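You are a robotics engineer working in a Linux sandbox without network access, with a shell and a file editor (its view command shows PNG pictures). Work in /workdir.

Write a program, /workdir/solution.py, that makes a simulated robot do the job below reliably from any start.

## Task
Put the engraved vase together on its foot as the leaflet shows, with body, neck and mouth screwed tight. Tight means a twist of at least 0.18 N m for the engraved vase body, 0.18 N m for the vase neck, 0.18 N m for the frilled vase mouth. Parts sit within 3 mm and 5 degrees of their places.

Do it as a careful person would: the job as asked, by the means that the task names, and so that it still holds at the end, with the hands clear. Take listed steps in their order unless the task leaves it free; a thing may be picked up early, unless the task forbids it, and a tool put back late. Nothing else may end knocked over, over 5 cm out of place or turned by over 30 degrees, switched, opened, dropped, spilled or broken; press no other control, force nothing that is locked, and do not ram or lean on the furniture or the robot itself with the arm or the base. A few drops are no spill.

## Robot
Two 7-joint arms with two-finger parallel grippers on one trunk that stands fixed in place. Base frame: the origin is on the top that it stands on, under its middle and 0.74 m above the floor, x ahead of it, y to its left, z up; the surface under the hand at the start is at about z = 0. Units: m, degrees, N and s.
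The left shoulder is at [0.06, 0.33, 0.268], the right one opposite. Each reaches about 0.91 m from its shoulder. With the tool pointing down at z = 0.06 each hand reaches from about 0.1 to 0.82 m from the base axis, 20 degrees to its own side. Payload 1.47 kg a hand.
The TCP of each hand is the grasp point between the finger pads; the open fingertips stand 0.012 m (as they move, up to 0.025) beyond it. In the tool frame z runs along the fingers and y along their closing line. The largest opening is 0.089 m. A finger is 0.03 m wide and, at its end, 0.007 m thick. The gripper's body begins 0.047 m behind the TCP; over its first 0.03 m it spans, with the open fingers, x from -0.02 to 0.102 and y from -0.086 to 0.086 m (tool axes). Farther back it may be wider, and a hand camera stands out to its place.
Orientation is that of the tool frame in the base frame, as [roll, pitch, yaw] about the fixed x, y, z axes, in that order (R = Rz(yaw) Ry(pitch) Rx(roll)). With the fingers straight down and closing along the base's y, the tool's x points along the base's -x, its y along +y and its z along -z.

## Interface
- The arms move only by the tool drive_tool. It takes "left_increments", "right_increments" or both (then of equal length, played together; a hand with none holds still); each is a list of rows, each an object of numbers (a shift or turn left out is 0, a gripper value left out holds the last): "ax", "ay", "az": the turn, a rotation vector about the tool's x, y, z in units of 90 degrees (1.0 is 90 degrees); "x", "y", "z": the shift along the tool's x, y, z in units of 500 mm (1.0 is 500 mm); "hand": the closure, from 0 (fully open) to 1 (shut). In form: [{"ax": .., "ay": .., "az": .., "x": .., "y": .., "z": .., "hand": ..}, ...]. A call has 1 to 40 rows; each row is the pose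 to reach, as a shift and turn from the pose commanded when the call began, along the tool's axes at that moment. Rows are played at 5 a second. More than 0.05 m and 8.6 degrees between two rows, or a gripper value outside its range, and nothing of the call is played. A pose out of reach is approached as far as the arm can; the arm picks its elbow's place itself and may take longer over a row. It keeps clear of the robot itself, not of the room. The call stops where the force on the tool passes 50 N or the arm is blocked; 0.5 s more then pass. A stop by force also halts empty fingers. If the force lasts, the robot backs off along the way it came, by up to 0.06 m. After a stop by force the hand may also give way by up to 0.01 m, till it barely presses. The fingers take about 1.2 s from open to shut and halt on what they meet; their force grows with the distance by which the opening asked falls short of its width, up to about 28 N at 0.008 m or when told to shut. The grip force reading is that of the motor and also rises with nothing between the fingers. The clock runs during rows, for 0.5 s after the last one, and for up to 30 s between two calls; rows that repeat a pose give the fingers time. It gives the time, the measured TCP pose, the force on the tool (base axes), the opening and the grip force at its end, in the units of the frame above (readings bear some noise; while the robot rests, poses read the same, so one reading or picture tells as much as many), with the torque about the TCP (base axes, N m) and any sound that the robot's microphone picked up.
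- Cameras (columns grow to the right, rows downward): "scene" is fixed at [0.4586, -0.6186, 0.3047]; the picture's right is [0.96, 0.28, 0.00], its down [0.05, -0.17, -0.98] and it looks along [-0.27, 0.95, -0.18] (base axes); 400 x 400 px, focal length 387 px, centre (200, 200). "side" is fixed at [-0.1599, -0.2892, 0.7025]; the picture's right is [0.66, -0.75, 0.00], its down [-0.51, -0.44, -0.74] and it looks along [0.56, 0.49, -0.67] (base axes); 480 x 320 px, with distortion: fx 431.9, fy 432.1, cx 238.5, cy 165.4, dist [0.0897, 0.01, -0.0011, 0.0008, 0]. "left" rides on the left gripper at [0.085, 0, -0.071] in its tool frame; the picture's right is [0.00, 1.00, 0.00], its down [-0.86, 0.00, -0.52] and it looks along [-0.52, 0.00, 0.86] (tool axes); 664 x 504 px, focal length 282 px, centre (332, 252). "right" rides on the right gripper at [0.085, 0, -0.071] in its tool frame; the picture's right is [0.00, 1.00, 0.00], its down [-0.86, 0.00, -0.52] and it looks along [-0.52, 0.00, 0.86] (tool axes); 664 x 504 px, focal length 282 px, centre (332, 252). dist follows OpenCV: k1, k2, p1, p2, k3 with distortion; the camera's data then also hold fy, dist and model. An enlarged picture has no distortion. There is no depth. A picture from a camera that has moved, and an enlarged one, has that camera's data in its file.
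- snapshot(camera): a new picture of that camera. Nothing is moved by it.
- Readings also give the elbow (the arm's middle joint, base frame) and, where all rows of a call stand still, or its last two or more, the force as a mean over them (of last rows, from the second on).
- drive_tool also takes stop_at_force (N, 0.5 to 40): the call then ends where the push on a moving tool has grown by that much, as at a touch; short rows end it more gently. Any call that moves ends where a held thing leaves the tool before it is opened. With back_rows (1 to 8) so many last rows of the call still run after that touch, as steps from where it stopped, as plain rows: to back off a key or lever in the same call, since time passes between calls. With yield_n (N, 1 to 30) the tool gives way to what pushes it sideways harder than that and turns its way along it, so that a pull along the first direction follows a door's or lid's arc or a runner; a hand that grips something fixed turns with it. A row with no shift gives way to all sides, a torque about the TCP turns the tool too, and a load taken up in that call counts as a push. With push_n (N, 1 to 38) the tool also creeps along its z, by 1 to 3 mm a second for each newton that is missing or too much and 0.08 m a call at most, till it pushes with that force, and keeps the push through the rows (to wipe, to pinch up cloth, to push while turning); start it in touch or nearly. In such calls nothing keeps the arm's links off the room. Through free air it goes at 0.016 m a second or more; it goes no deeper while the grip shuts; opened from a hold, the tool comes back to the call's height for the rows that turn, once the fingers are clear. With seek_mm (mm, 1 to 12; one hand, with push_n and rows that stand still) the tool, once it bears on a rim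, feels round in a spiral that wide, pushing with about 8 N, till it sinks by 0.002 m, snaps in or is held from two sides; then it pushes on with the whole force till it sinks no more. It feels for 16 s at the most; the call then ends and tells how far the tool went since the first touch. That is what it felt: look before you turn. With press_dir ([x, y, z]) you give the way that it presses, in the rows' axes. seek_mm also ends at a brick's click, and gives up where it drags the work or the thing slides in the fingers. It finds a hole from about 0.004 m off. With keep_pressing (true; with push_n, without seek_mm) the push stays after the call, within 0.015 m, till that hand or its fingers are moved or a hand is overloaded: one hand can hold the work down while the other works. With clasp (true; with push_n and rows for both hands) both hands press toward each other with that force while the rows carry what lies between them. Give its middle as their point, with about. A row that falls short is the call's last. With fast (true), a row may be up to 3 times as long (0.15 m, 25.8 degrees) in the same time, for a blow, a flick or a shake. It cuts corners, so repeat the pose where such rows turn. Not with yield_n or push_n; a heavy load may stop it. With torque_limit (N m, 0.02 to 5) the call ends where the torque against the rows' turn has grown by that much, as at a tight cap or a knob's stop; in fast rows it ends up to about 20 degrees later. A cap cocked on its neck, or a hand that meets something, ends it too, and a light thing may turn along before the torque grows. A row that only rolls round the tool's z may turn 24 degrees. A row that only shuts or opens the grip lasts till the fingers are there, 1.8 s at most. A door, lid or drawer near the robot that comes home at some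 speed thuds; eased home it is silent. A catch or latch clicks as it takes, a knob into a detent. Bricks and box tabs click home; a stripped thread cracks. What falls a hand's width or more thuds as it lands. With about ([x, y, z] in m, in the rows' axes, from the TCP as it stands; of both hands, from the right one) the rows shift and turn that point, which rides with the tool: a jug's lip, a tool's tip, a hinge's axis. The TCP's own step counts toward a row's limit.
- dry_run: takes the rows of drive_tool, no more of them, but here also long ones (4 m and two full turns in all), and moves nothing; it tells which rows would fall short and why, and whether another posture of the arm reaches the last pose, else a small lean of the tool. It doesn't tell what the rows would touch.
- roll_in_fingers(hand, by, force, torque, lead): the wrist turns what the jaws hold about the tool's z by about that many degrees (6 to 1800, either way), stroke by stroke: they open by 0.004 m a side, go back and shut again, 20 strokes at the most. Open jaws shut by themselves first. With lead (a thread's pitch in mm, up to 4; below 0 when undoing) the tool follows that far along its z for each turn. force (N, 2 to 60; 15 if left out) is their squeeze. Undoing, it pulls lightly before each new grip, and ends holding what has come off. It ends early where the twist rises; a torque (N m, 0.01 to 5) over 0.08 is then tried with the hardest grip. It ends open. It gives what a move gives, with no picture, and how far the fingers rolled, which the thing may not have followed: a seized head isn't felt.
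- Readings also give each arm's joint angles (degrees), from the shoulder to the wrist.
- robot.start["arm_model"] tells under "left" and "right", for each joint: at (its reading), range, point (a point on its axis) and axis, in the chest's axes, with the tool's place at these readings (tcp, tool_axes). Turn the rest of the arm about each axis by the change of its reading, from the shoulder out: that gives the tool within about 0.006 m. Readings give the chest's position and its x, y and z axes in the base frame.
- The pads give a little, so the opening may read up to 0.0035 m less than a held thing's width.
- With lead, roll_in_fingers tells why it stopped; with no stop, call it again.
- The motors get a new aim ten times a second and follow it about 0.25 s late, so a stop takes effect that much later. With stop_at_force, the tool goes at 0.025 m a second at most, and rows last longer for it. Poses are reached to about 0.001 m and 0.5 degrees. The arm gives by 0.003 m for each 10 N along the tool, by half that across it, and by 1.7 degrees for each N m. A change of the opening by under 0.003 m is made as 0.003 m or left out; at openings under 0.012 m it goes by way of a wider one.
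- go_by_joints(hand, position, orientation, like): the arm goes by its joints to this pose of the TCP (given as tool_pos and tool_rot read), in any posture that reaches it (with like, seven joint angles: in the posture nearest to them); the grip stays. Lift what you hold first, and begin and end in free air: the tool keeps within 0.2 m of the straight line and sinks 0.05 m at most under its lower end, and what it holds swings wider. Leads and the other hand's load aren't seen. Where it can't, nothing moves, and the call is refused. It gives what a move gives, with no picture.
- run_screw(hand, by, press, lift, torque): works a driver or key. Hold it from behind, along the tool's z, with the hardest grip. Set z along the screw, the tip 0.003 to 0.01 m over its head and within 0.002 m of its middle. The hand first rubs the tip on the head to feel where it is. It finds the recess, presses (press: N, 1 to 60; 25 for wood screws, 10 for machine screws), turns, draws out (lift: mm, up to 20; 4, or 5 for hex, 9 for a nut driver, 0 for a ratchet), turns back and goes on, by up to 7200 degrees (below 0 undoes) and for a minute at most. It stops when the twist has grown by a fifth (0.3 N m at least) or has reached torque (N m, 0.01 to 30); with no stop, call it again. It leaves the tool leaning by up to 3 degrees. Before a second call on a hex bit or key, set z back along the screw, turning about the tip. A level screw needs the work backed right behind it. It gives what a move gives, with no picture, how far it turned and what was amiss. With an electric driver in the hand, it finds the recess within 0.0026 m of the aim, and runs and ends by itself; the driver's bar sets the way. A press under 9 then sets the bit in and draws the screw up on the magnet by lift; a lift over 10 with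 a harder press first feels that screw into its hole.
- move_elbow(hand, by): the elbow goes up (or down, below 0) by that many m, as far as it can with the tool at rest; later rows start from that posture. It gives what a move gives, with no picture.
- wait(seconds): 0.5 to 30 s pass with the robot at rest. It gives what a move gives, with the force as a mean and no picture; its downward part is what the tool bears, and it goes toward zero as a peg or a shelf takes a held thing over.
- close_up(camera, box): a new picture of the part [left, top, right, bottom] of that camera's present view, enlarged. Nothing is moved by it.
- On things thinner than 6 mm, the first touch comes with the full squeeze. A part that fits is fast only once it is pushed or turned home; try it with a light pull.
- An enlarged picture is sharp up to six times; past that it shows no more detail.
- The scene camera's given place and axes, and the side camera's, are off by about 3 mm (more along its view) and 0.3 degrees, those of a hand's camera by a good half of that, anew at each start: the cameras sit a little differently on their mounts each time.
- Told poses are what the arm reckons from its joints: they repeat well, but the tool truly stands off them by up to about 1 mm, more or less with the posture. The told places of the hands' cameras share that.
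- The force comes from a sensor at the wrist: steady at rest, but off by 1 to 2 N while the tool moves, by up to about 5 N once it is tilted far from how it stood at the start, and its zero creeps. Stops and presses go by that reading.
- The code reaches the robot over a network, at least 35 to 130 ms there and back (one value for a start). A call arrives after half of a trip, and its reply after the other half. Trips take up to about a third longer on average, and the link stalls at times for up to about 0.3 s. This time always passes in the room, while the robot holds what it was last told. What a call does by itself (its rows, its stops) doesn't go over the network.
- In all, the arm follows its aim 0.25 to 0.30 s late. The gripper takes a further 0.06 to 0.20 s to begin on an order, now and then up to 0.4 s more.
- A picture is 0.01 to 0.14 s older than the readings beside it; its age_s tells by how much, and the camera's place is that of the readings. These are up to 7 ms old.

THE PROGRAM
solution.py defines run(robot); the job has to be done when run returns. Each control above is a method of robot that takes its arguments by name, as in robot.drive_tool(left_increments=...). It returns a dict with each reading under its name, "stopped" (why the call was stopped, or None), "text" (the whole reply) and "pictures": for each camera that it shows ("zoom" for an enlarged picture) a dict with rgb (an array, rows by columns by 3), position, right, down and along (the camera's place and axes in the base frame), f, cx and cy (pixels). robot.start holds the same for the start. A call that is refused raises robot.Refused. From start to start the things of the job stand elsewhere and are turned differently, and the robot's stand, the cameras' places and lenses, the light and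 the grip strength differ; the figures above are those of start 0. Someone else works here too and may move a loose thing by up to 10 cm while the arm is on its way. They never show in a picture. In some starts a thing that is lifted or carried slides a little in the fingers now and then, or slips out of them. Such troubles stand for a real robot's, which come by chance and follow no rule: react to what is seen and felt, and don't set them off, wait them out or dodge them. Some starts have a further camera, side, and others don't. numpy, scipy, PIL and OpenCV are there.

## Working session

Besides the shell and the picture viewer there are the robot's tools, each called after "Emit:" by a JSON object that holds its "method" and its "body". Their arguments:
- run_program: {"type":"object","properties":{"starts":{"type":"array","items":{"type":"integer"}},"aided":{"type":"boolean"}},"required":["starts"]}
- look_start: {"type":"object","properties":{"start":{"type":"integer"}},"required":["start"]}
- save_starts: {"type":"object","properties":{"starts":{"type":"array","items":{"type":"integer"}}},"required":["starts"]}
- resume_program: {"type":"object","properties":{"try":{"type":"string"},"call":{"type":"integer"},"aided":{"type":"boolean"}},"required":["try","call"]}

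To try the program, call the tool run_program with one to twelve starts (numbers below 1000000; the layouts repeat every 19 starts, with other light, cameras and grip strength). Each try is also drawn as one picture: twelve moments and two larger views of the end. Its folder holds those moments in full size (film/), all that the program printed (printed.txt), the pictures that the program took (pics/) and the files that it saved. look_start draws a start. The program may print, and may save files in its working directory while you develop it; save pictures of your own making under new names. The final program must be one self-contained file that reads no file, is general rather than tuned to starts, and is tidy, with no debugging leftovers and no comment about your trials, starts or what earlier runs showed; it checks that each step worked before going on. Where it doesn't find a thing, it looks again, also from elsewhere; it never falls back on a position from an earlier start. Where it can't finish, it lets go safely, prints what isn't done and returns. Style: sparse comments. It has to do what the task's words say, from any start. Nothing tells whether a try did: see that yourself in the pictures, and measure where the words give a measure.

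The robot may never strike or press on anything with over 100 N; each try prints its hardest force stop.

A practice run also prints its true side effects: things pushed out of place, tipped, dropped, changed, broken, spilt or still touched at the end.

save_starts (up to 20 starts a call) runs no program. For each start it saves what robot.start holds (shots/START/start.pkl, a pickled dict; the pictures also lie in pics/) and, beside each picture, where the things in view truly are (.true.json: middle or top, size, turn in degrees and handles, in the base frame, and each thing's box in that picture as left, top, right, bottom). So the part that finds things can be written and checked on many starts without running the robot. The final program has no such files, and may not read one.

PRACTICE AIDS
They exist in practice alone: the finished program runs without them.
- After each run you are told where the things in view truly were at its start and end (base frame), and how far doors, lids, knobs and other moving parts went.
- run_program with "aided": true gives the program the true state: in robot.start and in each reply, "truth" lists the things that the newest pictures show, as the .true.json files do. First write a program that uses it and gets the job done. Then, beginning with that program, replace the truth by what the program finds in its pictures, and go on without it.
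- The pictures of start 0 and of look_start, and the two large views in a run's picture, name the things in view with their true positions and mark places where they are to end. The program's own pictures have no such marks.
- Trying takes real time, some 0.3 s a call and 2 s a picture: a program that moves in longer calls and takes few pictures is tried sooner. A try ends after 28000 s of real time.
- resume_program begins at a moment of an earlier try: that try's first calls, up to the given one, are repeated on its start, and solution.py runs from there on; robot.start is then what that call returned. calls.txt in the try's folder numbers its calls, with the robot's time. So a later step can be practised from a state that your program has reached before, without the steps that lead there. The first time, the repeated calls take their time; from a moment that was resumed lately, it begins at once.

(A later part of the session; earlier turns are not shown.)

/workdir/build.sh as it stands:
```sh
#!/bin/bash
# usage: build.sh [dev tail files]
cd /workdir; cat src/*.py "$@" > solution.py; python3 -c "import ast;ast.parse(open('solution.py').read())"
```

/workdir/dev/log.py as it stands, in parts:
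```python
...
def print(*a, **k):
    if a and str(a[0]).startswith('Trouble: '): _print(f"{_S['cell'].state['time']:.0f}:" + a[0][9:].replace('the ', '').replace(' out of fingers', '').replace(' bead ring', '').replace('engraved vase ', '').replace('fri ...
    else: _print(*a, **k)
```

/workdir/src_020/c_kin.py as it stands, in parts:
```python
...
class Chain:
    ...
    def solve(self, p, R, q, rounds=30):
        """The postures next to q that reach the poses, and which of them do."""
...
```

```bash
cd /workdir && cat src/i_build.py; cat dev/log.py dev/util.py lg.sh
```

```text
# ---------------------------------------------------------------- putting together

TIGHT, ENOUGH = 0.32, 0.23  # N m: the twist aimed at, and the least that is accepted
STROKE = 130  # degrees of wrist roll to either side
# For tightening: the TCP's height over the part's underside, the part's width, and the push (N).
# The body is pushed by the palm on its rod, so that the table holds the foot; the neck on its flare.
FIRM_GRIP = {BODY: (0.111, 0.0574, 35), NECK: (0.0295, 0.031, 14), MOUTH: (0.045, 0.0584, 0)}


def over_vase(arm, spot, part, least=0.003):
    """The ways to wait over the vase, from where a part can be lowered onto its seat."""
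    grip = Grip.from_above(part)
    low, high = (height + grip.pose.p[2] for height in (SEAT[part], TIP[part] + 0.05))
    return overhead(arm, spot, low, high, grip.opening, [arm.cell.room.vase, part], least)


def side_hold(spot, yaw, dip):
    R = frame(turn(heading(yaw + 90), dip) @ heading(yaw), UP)
    return spot + 0.098 * UP - 0.01 * R[:, 2], R


def side_holds(arm, spot, beside, skip, least=0.003):
    """The ways to hold the vase's body from the side, while the other arm is in the posture beside."""
    choices = [(yaw, dip) for yaw in range(0, 360, 15) for dip in (2, 10)]
    targets = [(*side_hold(spot, yaw, dip), dip / 20) for yaw, dip in choices]
    return [(cost, choices[i], q) for cost, i, q in arm.plan(targets, HOVER + 0.02, hand_balls(FULL), skip, least, beside)]


def team(cell, spot, part, skip, least=0.003):
    """The arm best placed to screw a part, its ways, and those of the other arm to hold the body; or None."""
    teams = []
    for arm in cell.arms.values():
        for way in over_vase(arm, spot, part, least)[:1]:
            holds = side_holds(arm.other, spot, way[2], skip, least)
            if holds:
                teams.append((way[0] + holds[0][0], arm, [way], holds))
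    return min(teams, key=lambda entry: entry[0])[1:] if teams else None


def good_site(cell, spot):
    gone = [part for part in PARTS if part not in (SMALL, MOUTH)]
    return (all(any(over_vase(arm, spot, part, least) for arm in cell.arms.values())
                for part, least in ((WIDE, 0.005), (BODY, 0.02))) and team(cell, spot, NECK, gone, 0.02))


def site_foot(cell):
    """Leaves the foot where both arms can work at it."""
    spot = cell.room.poses[FOOT].p
    if not good_site(cell, spot):
        spots = free_spots(cell, FOOT, spot, [[arm] for arm in cell.arms.values()])
        shift(cell, FOOT, [entry for entry in spots if good_site(cell, entry[0])])


def look_down(arm, shape, pose, height_error):
    """Measures an upright shape below the hand from two sides. Ends with the wrist wound back."""
    rims = shape.rims(pose)
    views = []
    for roll in (-STROKE + 110, -STROKE):
        arm.wind(roll)
        views.append(arm.eye.close(rims[rims[:, 2] > pose.p[2] + shape.height - 0.06], 0.012))
    screens = {view: [(arm.held, arm.in_hand.out_of(*view.tool))] for view in views if arm.held}
    slides = [Sweep(view, pose.at(shape.height), 1800, 0.014).slide(shape, pose, screens.get(view, ())) for view in views]
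    guesses = [found for found, _ in slides] + [Pose(np.mean([found.p for found, _ in slides], 0))]
    error = np.array([0.005, 0.005, height_error])
    return max((fit(views, shape, guess, near(guess, error, 0.2), 0.002, screens) for guess in guesses),
               key=lambda result: result[1])


def find_vase(arm):
    room = arm.cell.room
    pose, score = look_down(arm, room.vase, room.poses[room.vase], 0.001)
    if score < 0.3:
        raise VaseGone("the vase is not where it was")
    room.poses[room.vase] = room.vase.at_rest(pose.at(room.vase.height))
    return room.poses[room.vase]


def check_on_vase(arm, part, proud):
    """Sees that a part is on the vase, no more than proud (m) over its seat. Gives its pose."""
    room = arm.cell.room
    pose, score = look_down(arm, part, Pose(room.poses[room.vase].at(SEAT[part] + proud / 4)), 0.004)
    if score < 0.25 or not -0.004 < pose.p[2] - SEAT[part] < proud:
        raise Trouble(f"the {part.name} is not on its seat")
    room.poses[room.vase] = room.vase.at_rest(pose.at(part.height / 2))
    return pose


def lower_on_stud(arm):
    """Slips the held part over the stud, till it rests on its seat or on the thread."""
    part = arm.held
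    rest = SEAT[part] + PITCH.get(part, 0) * THREAD / 360

    def proud():
        return arm.in_hand.out_of(arm.p, arm.R).p[2] - rest

    for attempt in range(4):
        vase = find_vase(arm)
        look_in_hand(arm)
        waiting = arm.p
        p, R = tool_for(arm, Pose(vase.at(TIP[part] + 0.004)))
        arm.way_out = Grip.from_above(part).opening, 0.06
        arm.line(p + 0.01 * UP, R)
        arm.line(p, R)
        goal = p - (TIP[part] + 0.009 - rest) * UP
        if push(arm, goal, 4):
            if proud() > 0.0033:
                look_in_hand(arm)
            if proud() > 0.0033 and attempt > 1:
                arm.drive(arm.rows((0, 0, 0)) * 3, push_n=5, seek_mm=3)
                push(arm, np.r_[arm.p[:2], goal[2]], 4)
            if proud() < 0.0033:
                return
        arm.line(np.r_[arm.p[:2], waiting[2]])
        arm.way_out = None
    raise Trouble(f"the {part.name} does not go onto the stud")


def put_on(cell, part):
    room = cell.room
    if part is WIDE and part in room.poses:
        room.built_up_to(FOOT)
        site_foot(cell)
    ways = {arm: over_vase(arm, room.poses[room.vase].p, part) for arm in cell.arms.values()}
    arm = by_cost(ways)[0][0]
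    if part in room.poses:
        room.built_up_to(PARTS[PARTS.index(part) - 1])
        cell.turn_left = THREAD
        arm = fetch(cell, part, [arm for arm in ways if ways[arm]] or [arm])
        arm.take_up(ways[arm])
        lower_on_stud(arm)
        arm.held = None
        room.built_up_to(part)
        if part in PITCH:
            arm.roll(2 * STROKE, 15, push_n=4, about=[*arm.in_hand.p[:2], 0])
            cell.turn_left -= 2 * STROKE
        arm.way_out = arm.way_out[0], room.vase.height + 0.045 - arm.p[2]
        arm.back_out()
    else:
        room.built_up_to(part)
        hover(arm, ways[arm])
    check_on_vase(arm, part, 0.006 if part in PITCH else 0.0025)


def hover(arm, ways):
    arm.jaws(FULL)
    arm.take_up(ways)


def hold_body(arm, ways):
    """Holds the vase's body from the side."""
    room = arm.cell.room
    vase = room.vase
    arm.jaws(FULL)
    choice = arm.take_up(ways, alone=False)
    pose = room.poses[vase]
    view = arm.eye.at(vase, pose)
    guess = Sweep(view, pose.at(0.1), 1800, 0.008).slide(vase, pose)[0]
    pose, score = fit([view], vase, guess, near(pose, 0.003, 0.2), 0.002)
    if score < 0.33:
        raise VaseGone("the vase is not where it was")
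    p, R = side_hold(pose.at(0.1) * [1, 1, 0], *choice)
    arm.way_out = FULL, HOVER + 0.02
    arm.line(p - 0.06 * R[:, 2], R)
    push(arm, p, 5, 0.005)
    if length(arm.p - p) > 0.003 or not 0.045 < arm.jaws(0.035) < 0.06:
        raise Trouble("the hand did not get hold of the vase's body")


def bear_down(arm, force, unloaded):
    """Presses straight down on the vase, keeping the tool from being bent aside."""
    p, R = arm.p, arm.R
    for _ in range(20):
        felt = np.array(arm.read("force")) - unloaded
        if felt[2] > force - 2:
            break
        aside = (p - arm.p + 0.0002 * felt) * [1, 1, 0]
        arm.line(arm.p + aside - min(0.0003 * (force - felt[2]), 0.002) * UP, R)


def take_hold(arm, part, pose, reach, width):
    """Grips a part on the vase with the wrist wound back. Gives the force and the twist felt before."""
    arm.wind(-STROKE)
    p = pose.at(reach)
    arm.line(np.r_[p[:2], arm.p[2]], align(arm.R[:, 2], -UP) @ arm.R, width=width + 0.018)
    arm.way_out = width + 0.018, arm.cell.room.vase.height + 0.045 - p[2]
    push(arm, p, 5, 0.004)
    unloaded = np.array(arm.read("force")), arm.read("wrist_torque")[2]
    if length(arm.p - p) > 0.004 or not -0.006 < arm.jaws(width - 0.012) - width < 0.008:
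        raise Trouble(f"the fingers missed the {part.name}")
    return unloaded


def ease_off(arm, unloaded):
    """Takes the push off the vase and lets go of it."""
    p, R = arm.p, arm.R
    for _ in range(12):
        felt = np.array(arm.read("force")) - unloaded
        if felt[2] < 4:
            break
        aside = (p - arm.p + 0.0002 * felt) * [1, 1, 0]
        arm.line(arm.p + aside + min(0.0003 * felt[2], 0.003) * UP, R)
    arm.jaws(arm.way_out[0])
    arm.line(arm.p + 0.004 * UP)
    return p


def draw_tight(arm, lead, unloaded):
    """Turns on in small steps till the twist is there, grows no more or the wrist is at its end. Gives the twist."""
    twists = [0.0, 0.0]
    while twists[-1] < TIGHT and arm.wound < STROKE and sum(twist > 0.13 for twist in twists) < 14:
        degrees = 3.0 if twists[-1] > 0.1 else 6.0
        arm.roll(degrees, 3, lead * degrees)
        twists.append(arm.read("wrist_torque")[2] - unloaded)
    return float(np.mean(sorted(twists)[-2:]))


def screw_home(arm, part, pose):
    """Runs a part down its thread, tightens it, and gives the twist reached."""
    cell, grip, lead = arm.cell, Grip.from_above(part), PITCH[part] / 360
    reach, width, force = FIRM_GRIP[part]

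    def move_on(degrees, p):
        cell.turn_left -= degrees
        return Pose(np.r_[p[:2], max(pose.p[2] - lead * degrees, SEAT[part] - 0.001)])

    spare = -30 if part is BODY else 50
    while cell.turn_left > spare + 5:
        unloaded = take_hold(arm, part, pose, grip.pose.p[2] - 0.003, grip.width)
        degrees = min(cell.turn_left - spare, 2 * STROKE)
        if part is BODY:
            arm.roll(degrees, 15, push_n=6)
        elif arm.roll(degrees, 15, lead * degrees, torque_limit=0.12)["stopped"]:
            cell.turn_left = 0
        pose = move_on(degrees, ease_off(arm, unloaded[0]))
    for _ in range(5):
        unloaded = take_hold(arm, part, pose, reach, width)
        bear_down(arm, force, unloaded[0])
        twist = draw_tight(arm, lead, unloaded[1])
        at_end = arm.wound >= STROKE
        pose = move_on(arm.wound + STROKE, ease_off(arm, unloaded[0]))
        if twist >= 0.9 * TIGHT or not at_end:
            break
    return twist


def tighten(cell, part):
    room = cell.room
    spot = room.poses[room.vase].p
    if part is BODY:
        arm, ways = by_cost({arm: over_vase(arm, spot, part) for arm in cell.arms.values()})[0]
        hover(arm, ways)
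    else:
        chosen = team(cell, spot, part, [room.vase])
        if not chosen:
            raise Trouble("the arms can't both get at the vase")
        arm, ways, holds = chosen
        hover(arm, ways)
        check_on_vase(arm, part, 0.006)
        hold_body(arm.other, holds)
    twist = screw_home(arm, part, check_on_vase(arm, part, 0.006))
    arm.back_out()
    arm.other.back_out()
    if twist < ENOUGH:
        raise Trouble(f"the {part.name} took a twist of only {twist:.2f} N m")
    check_on_vase(arm, part, 0.0025)


# ---------------------------------------------------------------- the job

def look_round(cell, _):
    wanted = [part for part in PARTS if part not in cell.room.poses]
    if wanted:
        survey(cell, wanted, wanted)
    if FOOT not in cell.room.poses:
        raise VaseGone("the vase foot was not found")
    for arm in cell.arms.values():
        calibrate(arm)


def lay_aside(arm):
    """Frees a hand that still holds a part."""
    part = arm.held
    try:
        put_down(arm, standing(free_spots(arm.cell, part, arm.p, [[arm]])))
    except Trouble:
        arm.back_out()
        if arm.held:
            spot = free_spots(arm.cell, part, arm.p, [[arm]])[0][0]
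            pose = arm.in_hand.out_of(arm.p, arm.R)
            arm.line(arm.p + (spot - pose.at(part.height / 2)) * [1, 1, 0])
            push(arm, arm.p - (part.rims(pose)[:, 2].min() + 0.01) * UP, 4, 0.003)
            arm.cell.room.poses[part], arm.held = part.at_rest(spot), None
            arm.way_out = FULL, HOVER
    arm.back_out()


def let_go(cell):
    for arm in sorted(cell.arms.values(), key=lambda arm: arm.R[2, 2]):
        arm.back_out()
        if arm.held:
            lay_aside(arm)


def recover(cell, part, step, trouble):
    """Frees the hands and finds out where things are now."""
    room = cell.room
    let_go(cell)
    loose = PARTS[PARTS.index(part) + (step is not put_on):]
    needed = [room.vase] * isinstance(trouble, VaseGone) + [part] * (step is put_on)
    if step is look_round:
        needed = loose
    found = survey(cell, loose + [room.vase] * (room.vase in needed or room.vase is FOOT), needed)
    if step is put_on and part not in found:
        room.poses.pop(part, None)


def persist(cell, step, part):
    """Tries a step again and again; gives what kept it from working, or None."""
    trouble = None
    for _ in range(14):
        try:
            if trouble:
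                recover(cell, part, step, trouble)
            elif step is put_on and part not in cell.room.poses:
                raise Trouble(f"the {part.name} has not been found yet")
            step(cell, part)
            return None
        except (Trouble, ArithmeticError, LookupError, ValueError, cv2.error) as error:
            trouble = error
            print(f"Trouble: {trouble}")
    return trouble


def run(robot):
    cell = Cell(robot)
    steps = [(look_round, FOOT, "find the parts")]
    for part in PARTS[1:]:
        steps.append((put_on, part, f"put on the {part.name}"))
        if part in PITCH:
            steps.append((tighten, part, f"screw the {part.name} tight"))
    while steps and not persist(cell, *steps[0][:2]):
        steps.pop(0)
    try:
        let_go(cell)
        for arm in cell.arms.values():
            arm.retire()
    except Trouble as trouble:
        print(f"Trouble: {trouble}")
    print("Not done: " + "; ".join(text for _, _, text in steps) if steps else "The vase is together and tight.")
import time, traceback
_L = open('log.txt', 'w'); _S = dict(cell=None, fits=[], n=0, depth=0, calls=0)
class _Stop(BaseException): pass
def log(*a):
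    c = _S['cell']; print(f"{c.state['time'] if c else 0:7.1f} #{_S['calls']}", '  ' * _S['depth'], *a, file=_L, flush=True)
def mm(v): return np.round(np.asarray(v) * 1000, 1)
_call = Cell.call
def _logged(self, control, **k):
    _S['cell'] = self; _S['calls'] += 1
    if self.state['time'] > _S.get('limit', 1600): raise _Stop()
    try: r = _call(self, control, **k)
    except Trouble as t:
        log('CALL', control, 'raised', t); raise
    h = k.get('hand') or next((x for x in HANDS if x + '_increments' in k), None)
    if h:
        a = self.arms[h]; o = {x: (np.round(y, 4).tolist()) for x, y in k.items() if 'increments' not in x and x not in ('hand', 'position', 'like', 'orientation', 'about')}
        rows = k.get(h + '_increments'); last = ''
        if rows: last = f"n{len(rows)} d={mm([rows[-1].get(x,0)/2 for x in 'xyz'])} az={rows[-1].get('az',0)*90:.1f}" + (f" w={(1-rows[-1]['hand'])*88.8:.0f}" if 'hand' in rows[-1] else '')
        extra = [l[:150] for l in r['text'].split('\n') if l and not l.startswith(('left_', 'right_', 'chest', 'time', 'left joints', 'right joints', 'stopped in row', 'truth'))]
        log('.', h[0], control[:5], last, o or '', '->', mm(a.p), a.read('tool_rot'), f"j7={a.wound:.0f} F={a.read('force')} T={a.read('wrist_torque')} w={a.width*1000:.1f} g={a.read('gripper_force')}", (r['stopped'] or '')[:90], extra or '')
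        if extra and any(w in ' '.join(extra) for w in ('crack', 'thud')): print('SOUND', self.state['time'], extra)
    return r
Cell.call = _logged
_fit = fit
def fit(views, part, pose, prior, reach=0.002, screens=()):
    r = _fit(views, part, pose, prior, reach, screens); _S['fits'].append((views, part, r[0], r[1], screens)); return r
def _truth(part):
    c = _S['cell']; name = FOOT.name if part.name == 'vase' else part.name
    t = [t for t in c.state.get('truth', []) if t['name'] == name]
    return (t[0]['centre'], t[0]['yaw'], t[0]['tilt']) if t else ''
def _desc(x):
    return x.name if hasattr(x, 'name') else f"({mm(x.p)} {np.round(x.axis,3)})" if isinstance(x, Pose) else '' if isinstance(x, (list, Cell, dict, View)) else '' if 'object at' in str(x) or 'function' in str(x) else str(x)[:60]
def _wrap(name, pictures=False):
    f = globals()[name]
    def g(*a, **k):
        if pictures: _S['fits'] = []
        else: log('>', name, *[_desc(x) for x in a])
        _S['depth'] += 1; r = None
        try:
            r = f(*a, **k); return r
        except Exception as e:
            if not getattr(e, 'seen', 0):
                e.seen = 1; log('!!', name, repr(e), '' if isinstance(e, Trouble) else traceback.format_exc())
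            raise
        finally:
            _S['depth'] -= 1
            if pictures and _S['fits']:
                views, part, pose, score, scr = max(_S['fits'], key=lambda x: x[3]); _S['n'] += 1
                log(f"[{_S['n']}]", name, part.name, _desc(pose), [round(x[3], 2) for x in _S['fits']], 'centre', mm(pose.at(part.height / 2)), 'true', _truth(part), 'in hand ' + _desc(a[0].in_hand) if name == 'look_in_hand' else '')
                ims = [overlay(v, [(part, pose, scr.get(v, ()) if isinstance(scr, dict) else scr)]) for v in views]
                cv2.imwrite(f"n{_S['n']:03d}.jpg", np.hstack(ims)[:, :, ::-1], [cv2.IMWRITE_JPEG_QUALITY, 80])
            elif name in ('screw_home',): log('<', name, r); print(a[1].name[-5:], 'twist', r and round(r, 2), end='; ')
            elif name == 'scan' and r is not None: log('<', {p.name[:10]: mm(q.at(p.height / 2))[:2].tolist() for p, q in r.items()}, np.round(_S['cell'].room.leaflet[0], 3))
            elif name == 'calibrate': log('<', mm(a[0].eye.mount[:3]), np.degrees(a[0].eye.mount[3:]).round(2))
    globals()[name] = g
for _n in 'survey scan calibrate pick put_down shift fetch site_foot lower_on_stud put_on tighten screw_home draw_tight recover lay_aside look_round'.split(): _wrap(_n)
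for _n in 'look_at look_in_hand look_down hold_body'.split(): _wrap(_n, True)
_run = run
def run(robot):
    try: _run(robot)
    except _Stop: print('DEV LIMIT')
    print('t', _S['cell'].state['time'])
_print = print
def print(*a, **k):
    if a and str(a[0]).startswith('Trouble: '): _print(f"{_S['cell'].state['time']:.0f}:" + a[0][9:].replace('the ', '').replace(' out of fingers', '').replace(' bead ring', '').replace('engraved vase ', '').replace('frilled vase ', '')[:70], end='; ')
    else: _print(*a, **k)


import pickle
np.set_printoptions(precision=4, suppress=True, linewidth=160)
BYNAME = {p.name: p for p in PARTS}
def true_pose(t):
    part = BYNAME[t['name']]
    tl = np.radians(t['tilt'])
    axis = np.cos(tl) * UP + np.sin(tl) * heading(t['yaw']) * (-1 if part is BODY else 1)
    return Pose(np.array(t['centre']) - axis * part.height / 2, axis)
def load_truth(cell, truth):
    for t in truth:
        if t['name'] in BYNAME:
            cell.room.poses[BYNAME[t['name']]] = true_pose(t)
        elif t['name'] == 'leaflet':
            back = heading(t['yaw'] + 90)
            cell.room.leaflet = (np.array(t['centre']) * [1, 1, 0] - 0.0965 * back, back, 0.21)
def proj(pic, P):
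    d = np.asarray(P) - pic['position']; z = d @ pic['along']
    return np.stack([pic['cx'] + pic['f'] * (d @ pic['right']) / z, pic['cy'] + pic['f'] * (d @ pic['down']) / z], -1)
def dzoom(cell, cam, pic, P, size):
    H, W = pic['rgb'].shape[:2]
    u, v = proj(pic, P); half = max(H / 12, size * pic['f'] / ((P - pic['position']) @ pic['along'])); hw = half * W / H
    u = np.clip(u, hw, W - hw); v = np.clip(v, half, H - half)
    return cell.call('close_up', camera=cam, box=[int(u - hw), int(v - half), int(u + hw), int(v + half)])['pictures']['zoom']
def overlay(view, items, size=None):
    im = (255 * (view.rgb / 255.) ** 0.75).astype('u1').copy()
    for part, pose, *scr in items:
        t = Trace(view, part, pose, scr[0] if scr else ())
        for (u, v), o in zip(t.pixels, t.outline):
            cv2.circle(im, (int(u * 16), int(v * 16)), 12 if t.scale > 2500 else 4, (0, 255, 255) if o else (255, 0, 255), -1, cv2.LINE_AA, 4)
    return im if size is None else cv2.resize(im, size, interpolation=cv2.INTER_AREA)
def sheet(ims, cols, name):
    ims = list(ims)
    while len(ims) % cols: ims.append(np.zeros_like(ims[0]))
    cv2.imwrite(name, np.vstack([np.hstack(ims[i:i + cols]) for i in range(0, len(ims), cols)])[:, :, ::-1])
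def label(im, text):
    cv2.putText(im, text, (2, 12), 0, 0.42, (255, 255, 0), 1); return im
#!/bin/bash
# lg.sh RUN : outline of a log ; lg.sh RUN from to : calls between sim times
f=/workdir/runs/$1/log.txt
if [ -z "$2" ]; then grep -v '^ *[0-9.]* #[0-9]* *\. ' $f | grep -v '> survey\|> scan\|> fetch\|> site\|< {\|> calib' | sed 's/   */ /g; s/ centre .* true/ true/; s/engraved vase //; s/ bead ring//;s/frilled vase //' | cut -c1-${W:-170}
else awk -v a=$2 -v b=$3 '$1>=a && $1<=b' $f | sed 's/   */ /g; s/stopped in row/STOP/; s/(left hand)//; s/(right hand)//; s/the force on the tool changed.*/force/; s/the torque grew.*/torque/; s/stop_at_force/saf/; s/torque_limit/tl/; s/ drive//; s/, /,/g' | cut -c1-${W:-220}; fi
```

Emit:
{"method": "run_program", "body": {"starts": [3,9]}}

```text
start 3: the program ran to its end; ended at 45 s after 24 calls; force stops 0; side effects: none; picture: runs/022_start3/film.png
truly, at the start (base frame, m): vase foot middle [0.409, 0.109, 0.019], turned -137.0 degrees; wide bead ring middle [0.315, 0.236, 0.006], turned -95.0 degrees; vase shoulder middle [0.248, 0.319, 0.013], turned -127.0 degrees; reeded bead ring middle [0.404, 0.279, 0.005], turned -127.0 degrees; small bead ring middle [0.232, 0.111, 0.006], turned 19.0 degrees; engraved vase body middle [0.219, 0.461, 0.025], turned 51.0 degrees; vase neck middle [0.36, -0.015, 0.013], turned -9.0 degrees; frilled vase mouth middle [0.403, 0.423, 0.02], turned -175.0 degrees; leaflet middle [0.604, 0.274, 0.133], turned -88.0 degrees; polished show vase middle [0.655, 0.76, 0.201], turned -90.0 degrees
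truly, at the end (base frame, m): vase foot middle [0.409, 0.109, 0.019], turned -137.0 degrees; wide bead ring middle [0.315, 0.236, 0.006], turned -95.0 degrees; vase shoulder middle [0.248, 0.319, 0.013], turned -127.0 degrees; reeded bead ring middle [0.404, 0.279, 0.005], turned -127.0 degrees; small bead ring middle [0.232, 0.111, 0.006], turned 19.0 degrees; engraved vase body middle [0.219, 0.461, 0.025], turned 51.0 degrees; vase neck middle [0.36, -0.015, 0.013], turned -9.0 degrees; frilled vase mouth middle [0.403, 0.423, 0.02], turned -175.0 degrees
right [ 0.173 -0.451  0.371] [0.9  0.   0.44]
right [ 0.222 -0.101  0.393] [0.56 0.   0.83]
left [0.196 0.15  0.405] [0.75 0.   0.66]
left [0.196 0.5   0.355] [0.75 0.   0.66]

start 9: the program ran to its end; ended at 41 s after 22 calls; force stops 0; side effects: none; picture: runs/022_start9/film.png
truly, at the start (base frame, m): vase foot middle [0.408, 0.265, 0.019], turned -104.0 degrees; wide bead ring middle [0.321, 0.243, 0.006], turned -149.0 degrees; vase shoulder middle [0.403, -0.003, 0.013], turned 123.0 degrees; reeded bead ring middle [0.351, 0.346, 0.005], turned 49.0 degrees; small bead ring middle [0.238, 0.002, 0.006], turned -8.0 degrees; engraved vase body middle [0.347, 0.165, 0.025], turned -158.0 degrees; vase neck middle [0.431, 0.059, 0.013], turned -100.0 degrees; frilled vase mouth middle [0.213, 0.153, 0.02], turned -7.0 degrees; leaflet middle [0.649, 0.269, 0.133], turned -96.0 degrees; rouge can middle [0.695, -0.35, 0.021], turned -110.0 degrees
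truly, at the end (base frame, m): vase foot middle [0.408, 0.265, 0.019], turned -104.0 degrees; wide bead ring middle [0.321, 0.243, 0.006], turned -149.0 degrees; vase shoulder middle [0.403, -0.003, 0.013], turned 123.0 degrees; reeded bead ring middle [0.351, 0.346, 0.005], turned 49.0 degrees; small bead ring middle [0.238, 0.002, 0.006], turned -8.0 degrees; engraved vase body middle [0.347, 0.165, 0.025], turned -158.0 degrees; vase neck middle [0.431, 0.059, 0.013], turned -100.0 degrees; frilled vase mouth middle [0.213, 0.153, 0.02], turned -7.0 degrees
right [ 0.173 -0.45   0.372] [ 0.9  -0.    0.44]
right [ 0.222 -0.1    0.394] [0.56 0.   0.83]
left [0.195 0.15  0.404] [0.75 0.   0.66]
left [0.194 0.5   0.354] [0.76 0.   0.65]
```

```bash
cd /workdir && ./build.sh && ls runs/022_start3/pics runs/022_start9/pics && python3 grid.py v/shelf1.png 4 480 0 runs/022_start3/pics/*_right.png runs/022_start3/pics/*_left.png runs/022_start9/pics/*_right.png runs/022_start9/pics/*_left.png; cat grid.py
```

```text
runs/022_start3/pics:
000_left.json
000_left.png
000_right.json
000_right.png
000_scene.json
000_scene.png
000_side.json
000_side.png
011_right.json
011_right.png
017_right.json
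017_right.png
025_left.json
025_left.png
031_left.json
031_left.png

runs/022_start9/pics:
000_left.json
000_left.png
000_right.json
000_right.png
000_scene.json
000_scene.png
000_side.json
000_side.png
010_right.json
010_right.png
015_right.json
015_right.png
022_left.json
022_left.png
029_left.json
029_left.png
import sys,cv2,numpy as np
def grid(files,out,cols=2,rot=False,w=None):
    ims=[]
    for f in files:
        im=cv2.imread(f)
        if rot: im=im[::-1,::-1].copy()
        W=w or 664; H=int(W*504/664)
        s=min(W/im.shape[1],H/im.shape[0]); im=cv2.resize(im,None,fx=s,fy=s,interpolation=cv2.INTER_AREA)
        c=np.zeros((H,W,3),np.uint8); c[:im.shape[0],:im.shape[1]]=im[:H,:W]
        cv2.putText(c,f.split('/')[-1][:-4],(3,14),0,0.5,(0,255,255),1); ims.append(c)
    while len(ims)%cols: ims.append(np.zeros_like(ims[0]))
    cv2.imwrite(out,np.vstack([np.hstack(ims[i:i+cols]) for i in range(0,len(ims),cols)]))
if __name__=='__main__':
    out,cols,w,rot=sys.argv[1],int(sys.argv[2]),int(sys.argv[3]),int(sys.argv[4]); grid(sys.argv[5:],out,cols,rot,w)
```

```bash
cd /workdir && python3 grid.py v/shelf2.png 3 560 0 runs/022_start3/pics/011_right.png runs/022_start3/pics/017_right.png runs/022_start3/pics/025_left.png runs/022_start9/pics/010_right.png runs/022_start9/pics/015_right.png runs/022_start9/pics/022_left.png runs/022_start3/pics/031_left.png runs/022_start9/pics/029_left.png runs/022_start3/pics/000_scene.png
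```

```text
(no output)
```

View /workdir/v/shelf2.png

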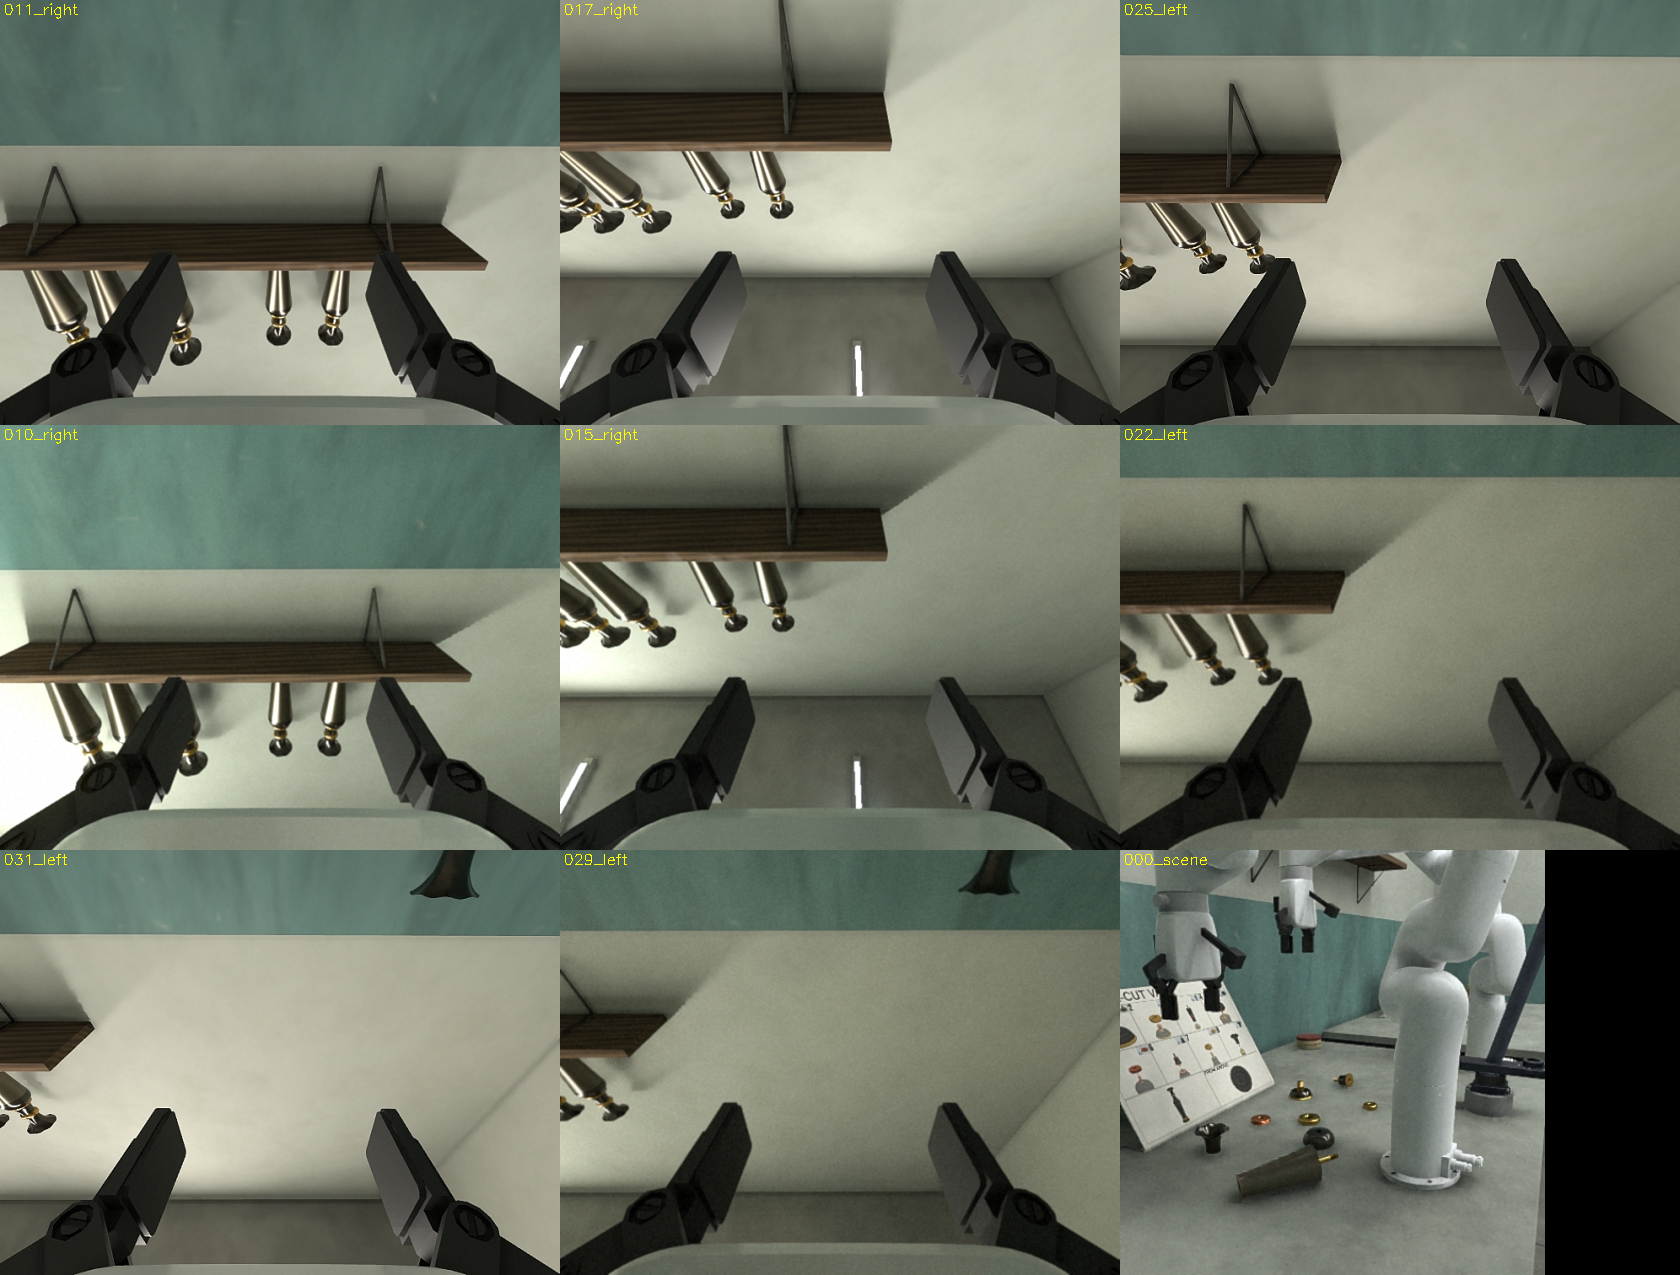

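```bash
cd /workdir && cat > dev/tri.py <<'E'
import json,numpy as np
def ray(f,u,v):
    c=json.load(open(f)); s=664/560
    d=np.array(c['along'])+np.array(c['right'])*(u*s-c['cx'])/c['f']+np.array(c['down'])*(v*s-c['cy'])/c['f']
    return np.array(c['position']),d/np.linalg.norm(d)
def tri(rs):
    A=sum(np.eye(3)-np.outer(d,d) for p,d in rs); b=sum((np.eye(3)-np.outer(d,d))@p for p,d in rs); return np.linalg.solve(A,b).round(3)
P='runs/022_start3/pics/'
print(json.load(open(P+'011_right.json')).keys())
print('front',tri([ray(P+'011_right.json',487,262),ray(P+'017_right.json',331,142),ray(P+'025_left.json',207,195)]))
print('back',tri([ray(P+'011_right.json',444,223),ray(P+'017_right.json',323,93),ray(P+'025_left.json',220,155)]))
print('bracket',tri([ray(P+'011_right.json',381,167),ray(P+'025_left.json',111,84)]))
P='runs/022_start9/pics/'
print('front',tri([ray(P+'010_right.json',470,674-425),ray(P+'015_right.json',327,551-425),ray(P+'022_left.json',213,606-425)]))
print('back',tri([ray(P+'010_right.json',434,642-425),ray(P+'015_right.json',320,508-425),ray(P+'022_left.json',224,571-425)]))
print('bracket',tri([ray(P+'010_right.json',374,589-425),ray(P+'022_left.json',125,504-425)]))
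E
python3 dev/tri.py; python3 - <<'E'
import json,glob
for n in range(19):
    out={}
    for f in glob.glob(f'/workdir/shots/{n}/*.true.json')+glob.glob(f'/workdir/shots/{n}/pics/*.true.json'):
        t=json.load(open(f))
        t=t if isinstance(t,list) else t.get('things',t)
        for x in t:
            if not any(k in x['name'] for k in ('bead','foot','shoulder','body','neck','mouth')): out[x['name']]=x.get('centre') or x.get('top')
    print(n,out)
E
```

```text
dict_keys(['position', 'right', 'down', 'along', 'f', 'cx', 'cy', 'age_s'])
front [ 0.586 -0.     0.695]
back [ 0.74  -0.001  0.685]
bracket [ 0.744 -0.201  0.528]
front [0.642 0.001 0.7  ]
back [0.794 0.001 0.69 ]
bracket [ 0.8   -0.198  0.532]
0 {'leaflet': [0.657, 0.269, 0.133]}
1 {'leaflet': [0.668, 0.04, 0.133]}
2 {'rouge can': [0.695, -0.4, 0.021], 'leaflet': [0.637, 0.104, 0.133]}
3 {'leaflet': [0.604, 0.274, 0.133], 'polished show vase': [0.655, 0.76, 0.201]}
4 {'leaflet': [0.667, 0.238, 0.133]}
5 {'leaflet': [0.639, 0.053, 0.133]}
6 {'polished show vase': [0.705, 0.61, 0.201], 'leaflet': [0.656, 0.065, 0.133]}
7 {'leaflet': [0.632, 0.257, 0.133], 'polished show vase': [0.705, 0.76, 0.201]}
8 {'leaflet': [0.608, 0.092, 0.133], 'rouge can': [0.645, -0.45, 0.021]}
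9 {'leaflet': [0.649, 0.269, 0.133], 'rouge can': [0.695, -0.35, 0.021]}
10 {'leaflet': [0.614, 0.164, 0.133], 'polished show vase': [0.655, 0.76, 0.201]}
11 {'leaflet': [0.576, 0.241, 0.133]}
12 {'leaflet': [0.619, -0.063, 0.133]}
13 {'leaflet': [0.614, 0.231, 0.133], 'rouge can': [0.645, -0.4, 0.021]}
14 {'leaflet': [0.592, -0.038, 0.133]}
15 {'leaflet': [0.619, 0.172, 0.133], 'polished show vase': [0.655, 0.81, 0.201]}
16 {'leaflet': [0.661, 0.314, 0.133], 'polished show vase': [0.705, 0.76, 0.201]}
17 {'leaflet': [0.662, -0.066, 0.133]}
18 {'leaflet': [0.622, 0.081, 0.133], 'rouge can': [0.695, -0.4, 0.021]}
```

```bash
cd /workdir; W=150 ./lg.sh 021_start12 | head -70
```

```text
 0.0 #0 > look_round vase foot
 42.8 #16 [1] look_at reeded ([372.2 195.5 -0. ] [-0. 0.001 1. ]) [0.77] true ([0.371, 0.196, 0.005], 60.0, 0) 
 57.8 #33 [2] look_at wide ([298.9 95.6 -0.3] [-0. -0.002 1. ]) [0.72] true ([0.298, 0.096, 0.006], 100.0, 0) 
 70.3 #47 < [-0.5 -0.2 -0.6] [ 0.08 -0.04 -0.02]
 83.5 #54 !! look_at Trouble('the reeded is not where it was') 
 83.5 #54 [3] look_at reeded ([369.9 192.7 -0. ] [-0. -0. 1.]) [0.01] true ([0.439, 0.229, 0.005], 49.0, 0) 
 83.5 #54 < [0. 0. 0.] [0. 0. 0.]
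 83.5 #54 > recover vase foot the reeded is not where it was
 95.8 #66 > look_round vase foot
 95.8 #66 < [-0.5 -0.2 -0.6] [ 0.08 -0.04 -0.02]
 114.8 #74 [4] look_at reeded ([438.9 227.8 4. ] [ 0.001 -0.002 1. ]) [0.71] true ([0.439, 0.229, 0.005], 49.0, 0) 
 131.4 #89 < [ 0.7 -1.3 4.6] [-0.02 0.04 0.02]
 131.4 #89 > put_on wide
 131.4 #89 > pick right wide 
 136.4 #92 [5] look_at wide ([297.3 95.4 -0.2] [ 0. -0.001 1. ]) [0.85] true ([0.298, 0.096, 0.006], 100.0, 0) 
 144.1 #98 [6] look_in_hand wide ([296.5 95. 60. ] [0.002 0.001 1. ]) [0.85, 0.85, 0.85] true ([0.298, 0.096, 0.066], 100.0, 0) in hand ([ 1.3 -0.8 25
 146.8 #99 > lower_on_stud right
 150.6 #103 [7] look_down vase foot ([199.3 44.7 0.8] [ 0.001 -0. 1. ]) [0.73, 0.73, 0.73] true ([0.2, 0.045, 0.019], 77.0, 0) 
 150.6 #104 [8] look_in_hand wide ([198.8 44. 87.4] [ 0.004 -0.002 1. ]) [0.84, 0.84, 0.84] true ([0.2, 0.045, 0.093], -161.0, 0) in hand ([ 1.2 -0.8 
 167.7 #114 [9] look_down wide ([199.5 45.6 16.4] [ 0.003 -0.006 1. ]) [0.63, 0.63, 0.63] true ([0.201, 0.046, 0.022], -161.0, 0) 
 167.7 #114 > put_on body
 167.7 #114 > shift body 
 167.7 #114 > pick right body 
 175.5 #118 [10] look_at body ([460.2 421.1 16.8] [-0.87 -0.485 0.092]) [0.67] true ([0.393, 0.384, 0.025], 29.0, 85) 
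 184.6 #125 [11] look_in_hand body ([441.2 402.7 63.1] [-0.859 -0.499 0.11 ]) [0.74, 0.85, 0.85, 0.85, 0.85, 0.85, 0.85, 0.38, 0.38, 0.35, 0.34, 0.85]
 184.6 #125 > put_down right 
 189.9 #128 [12] look_in_hand body ([404.2 340.4 51.4] [-0.002 -0.001 1. ]) [0.92, 0.93, 0.93] true ([0.405, 0.342, 0.129], -78.0, 1) in hand ([28.5 -
 203.5 #134 > pick left body 
 223.4 #144 [13] look_at body ([404.6 389.5 -0.2] [ 0.003 -0.001 1. ]) [0.6] true ([0.405, 0.39, 0.078], -78.0, 0) 
 231.9 #150 [14] look_in_hand body ([403.3 393.7 59.1] [ 0.006 -0.043 0.999]) [0.72, 0.74, 0.73, 0.74, 0.74, 0.72, 0.5, 0.5, 0.42, 0.36, 0.34] true ([
 236.7 #151 > lower_on_stud left
 240.3 #155 [15] look_down vase ([201.1 45.7 0.8] [0.007 0.017 1. ]) [0.5, 0.5, 0.5] true ([0.2, 0.045, 0.019], 77.0, 0) 
 240.3 #156 [16] look_in_hand body ([193.1 50. 86.4] [ 0.054 -0.052 0.997]) [0.61, 0.69, 0.66, 0.5, 0.69, 0.62, 0.51, 0.46, 0.42, 0.39, 0.37, 0.69] tr
 250.3 #161 CALL drive_tool raised drive_tool was refused: row 1 steps farther than a row can; nothing moved
 250.3 #161 !! put_on NoWay('drive_tool was refused: row 1 steps farther than a row can; nothing moved') 
 250.3 #161 > recover body drive_tool was refused: row 1 steps farther than a row can; 
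 286.2 #190 > put_on body
 286.2 #190 > shift body 
 286.2 #190 > pick right body 
 301.6 #196 !! pick Trouble('the right arm stopped on its way: stopped (right hand): the force on the tool passed its limit at 108 N (the readings are
 301.6 #196 > recover body the right arm stopped on its way: stopped (right hand): the 
 360.9 #232 > put_on body
 360.9 #232 > shift body 
 360.9 #232 > pick right body 
 376.3 #237 !! pick Trouble('the right arm stopped on its way: stopped (right hand): the force on the tool passed its limit at 87 N (the readings are 
 376.3 #237 > recover body the right arm stopped on its way: stopped (right hand): the 
 398.2 #252 > put_on body
 398.2 #252 > shift body 
 398.2 #252 > pick right body 
 419.8 #259 !! look_at Trouble('the body is not where it was') 
 419.8 #259 [17] look_at body ([ 55.4 125.2 17.6] [ 0.75 -0.655 0.091]) [0.03] true ([0.168, 0.046, 0.109], -56.0, 0) 
 419.8 #259 > recover body the engraved vase body is not where it was
 432.2 #267 > put_on body
 432.2 #267 > shift body 
 432.2 #267 > pick right body 
 450.3 #274 [18] look_at body ([221.9 0.9 17.3] [ 0.864 -0.496 0.091]) [0.48] true ([0.289, -0.034, 0.029], -128.0, 90) 
 451.5 #276 [19] look_at body ([221.1 1.7 17.7] [ 0.864 -0.495 0.091]) [0.43] true ([0.289, -0.034, 0.029], -128.0, 90) 
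 457.1 #279 !! pick Trouble('the fingers met something on their way to the body') 
 457.1 #279 > recover body the fingers met something on their way to the engraved vase 
 470.4 #291 > put_on body
 470.4 #291 > shift body 
 470.4 #291 > pick right body 
 490.1 #298 [20] look_at body ([221.9 1.1 17. ] [ 0.863 -0.497 0.09 ]) [0.48] true ([0.289, -0.034, 0.029], -128.0, 90) 
 492.2 #300 [21] look_at body ([221.5 0.9 17.2] [ 0.863 -0.496 0.09 ]) [0.47] true ([0.289, -0.034, 0.029], -128.0, 90) 
 497.8 #303 !! pick Trouble('the fingers met something on their way to the body') 
 497.8 #303 > recover body the fingers met something on their way to the engraved vase 
 510.7 #313 > put_on body
 510.7 #313 > shift body 
 510.7 #313 > pick right body 
 531.2 #321 [22] look_at body ([215.9 4. 18.6] [ 0.869 -0.486 0.093]) [0.4] true ([0.289, -0.034, 0.029], -128.0, 90) 
```

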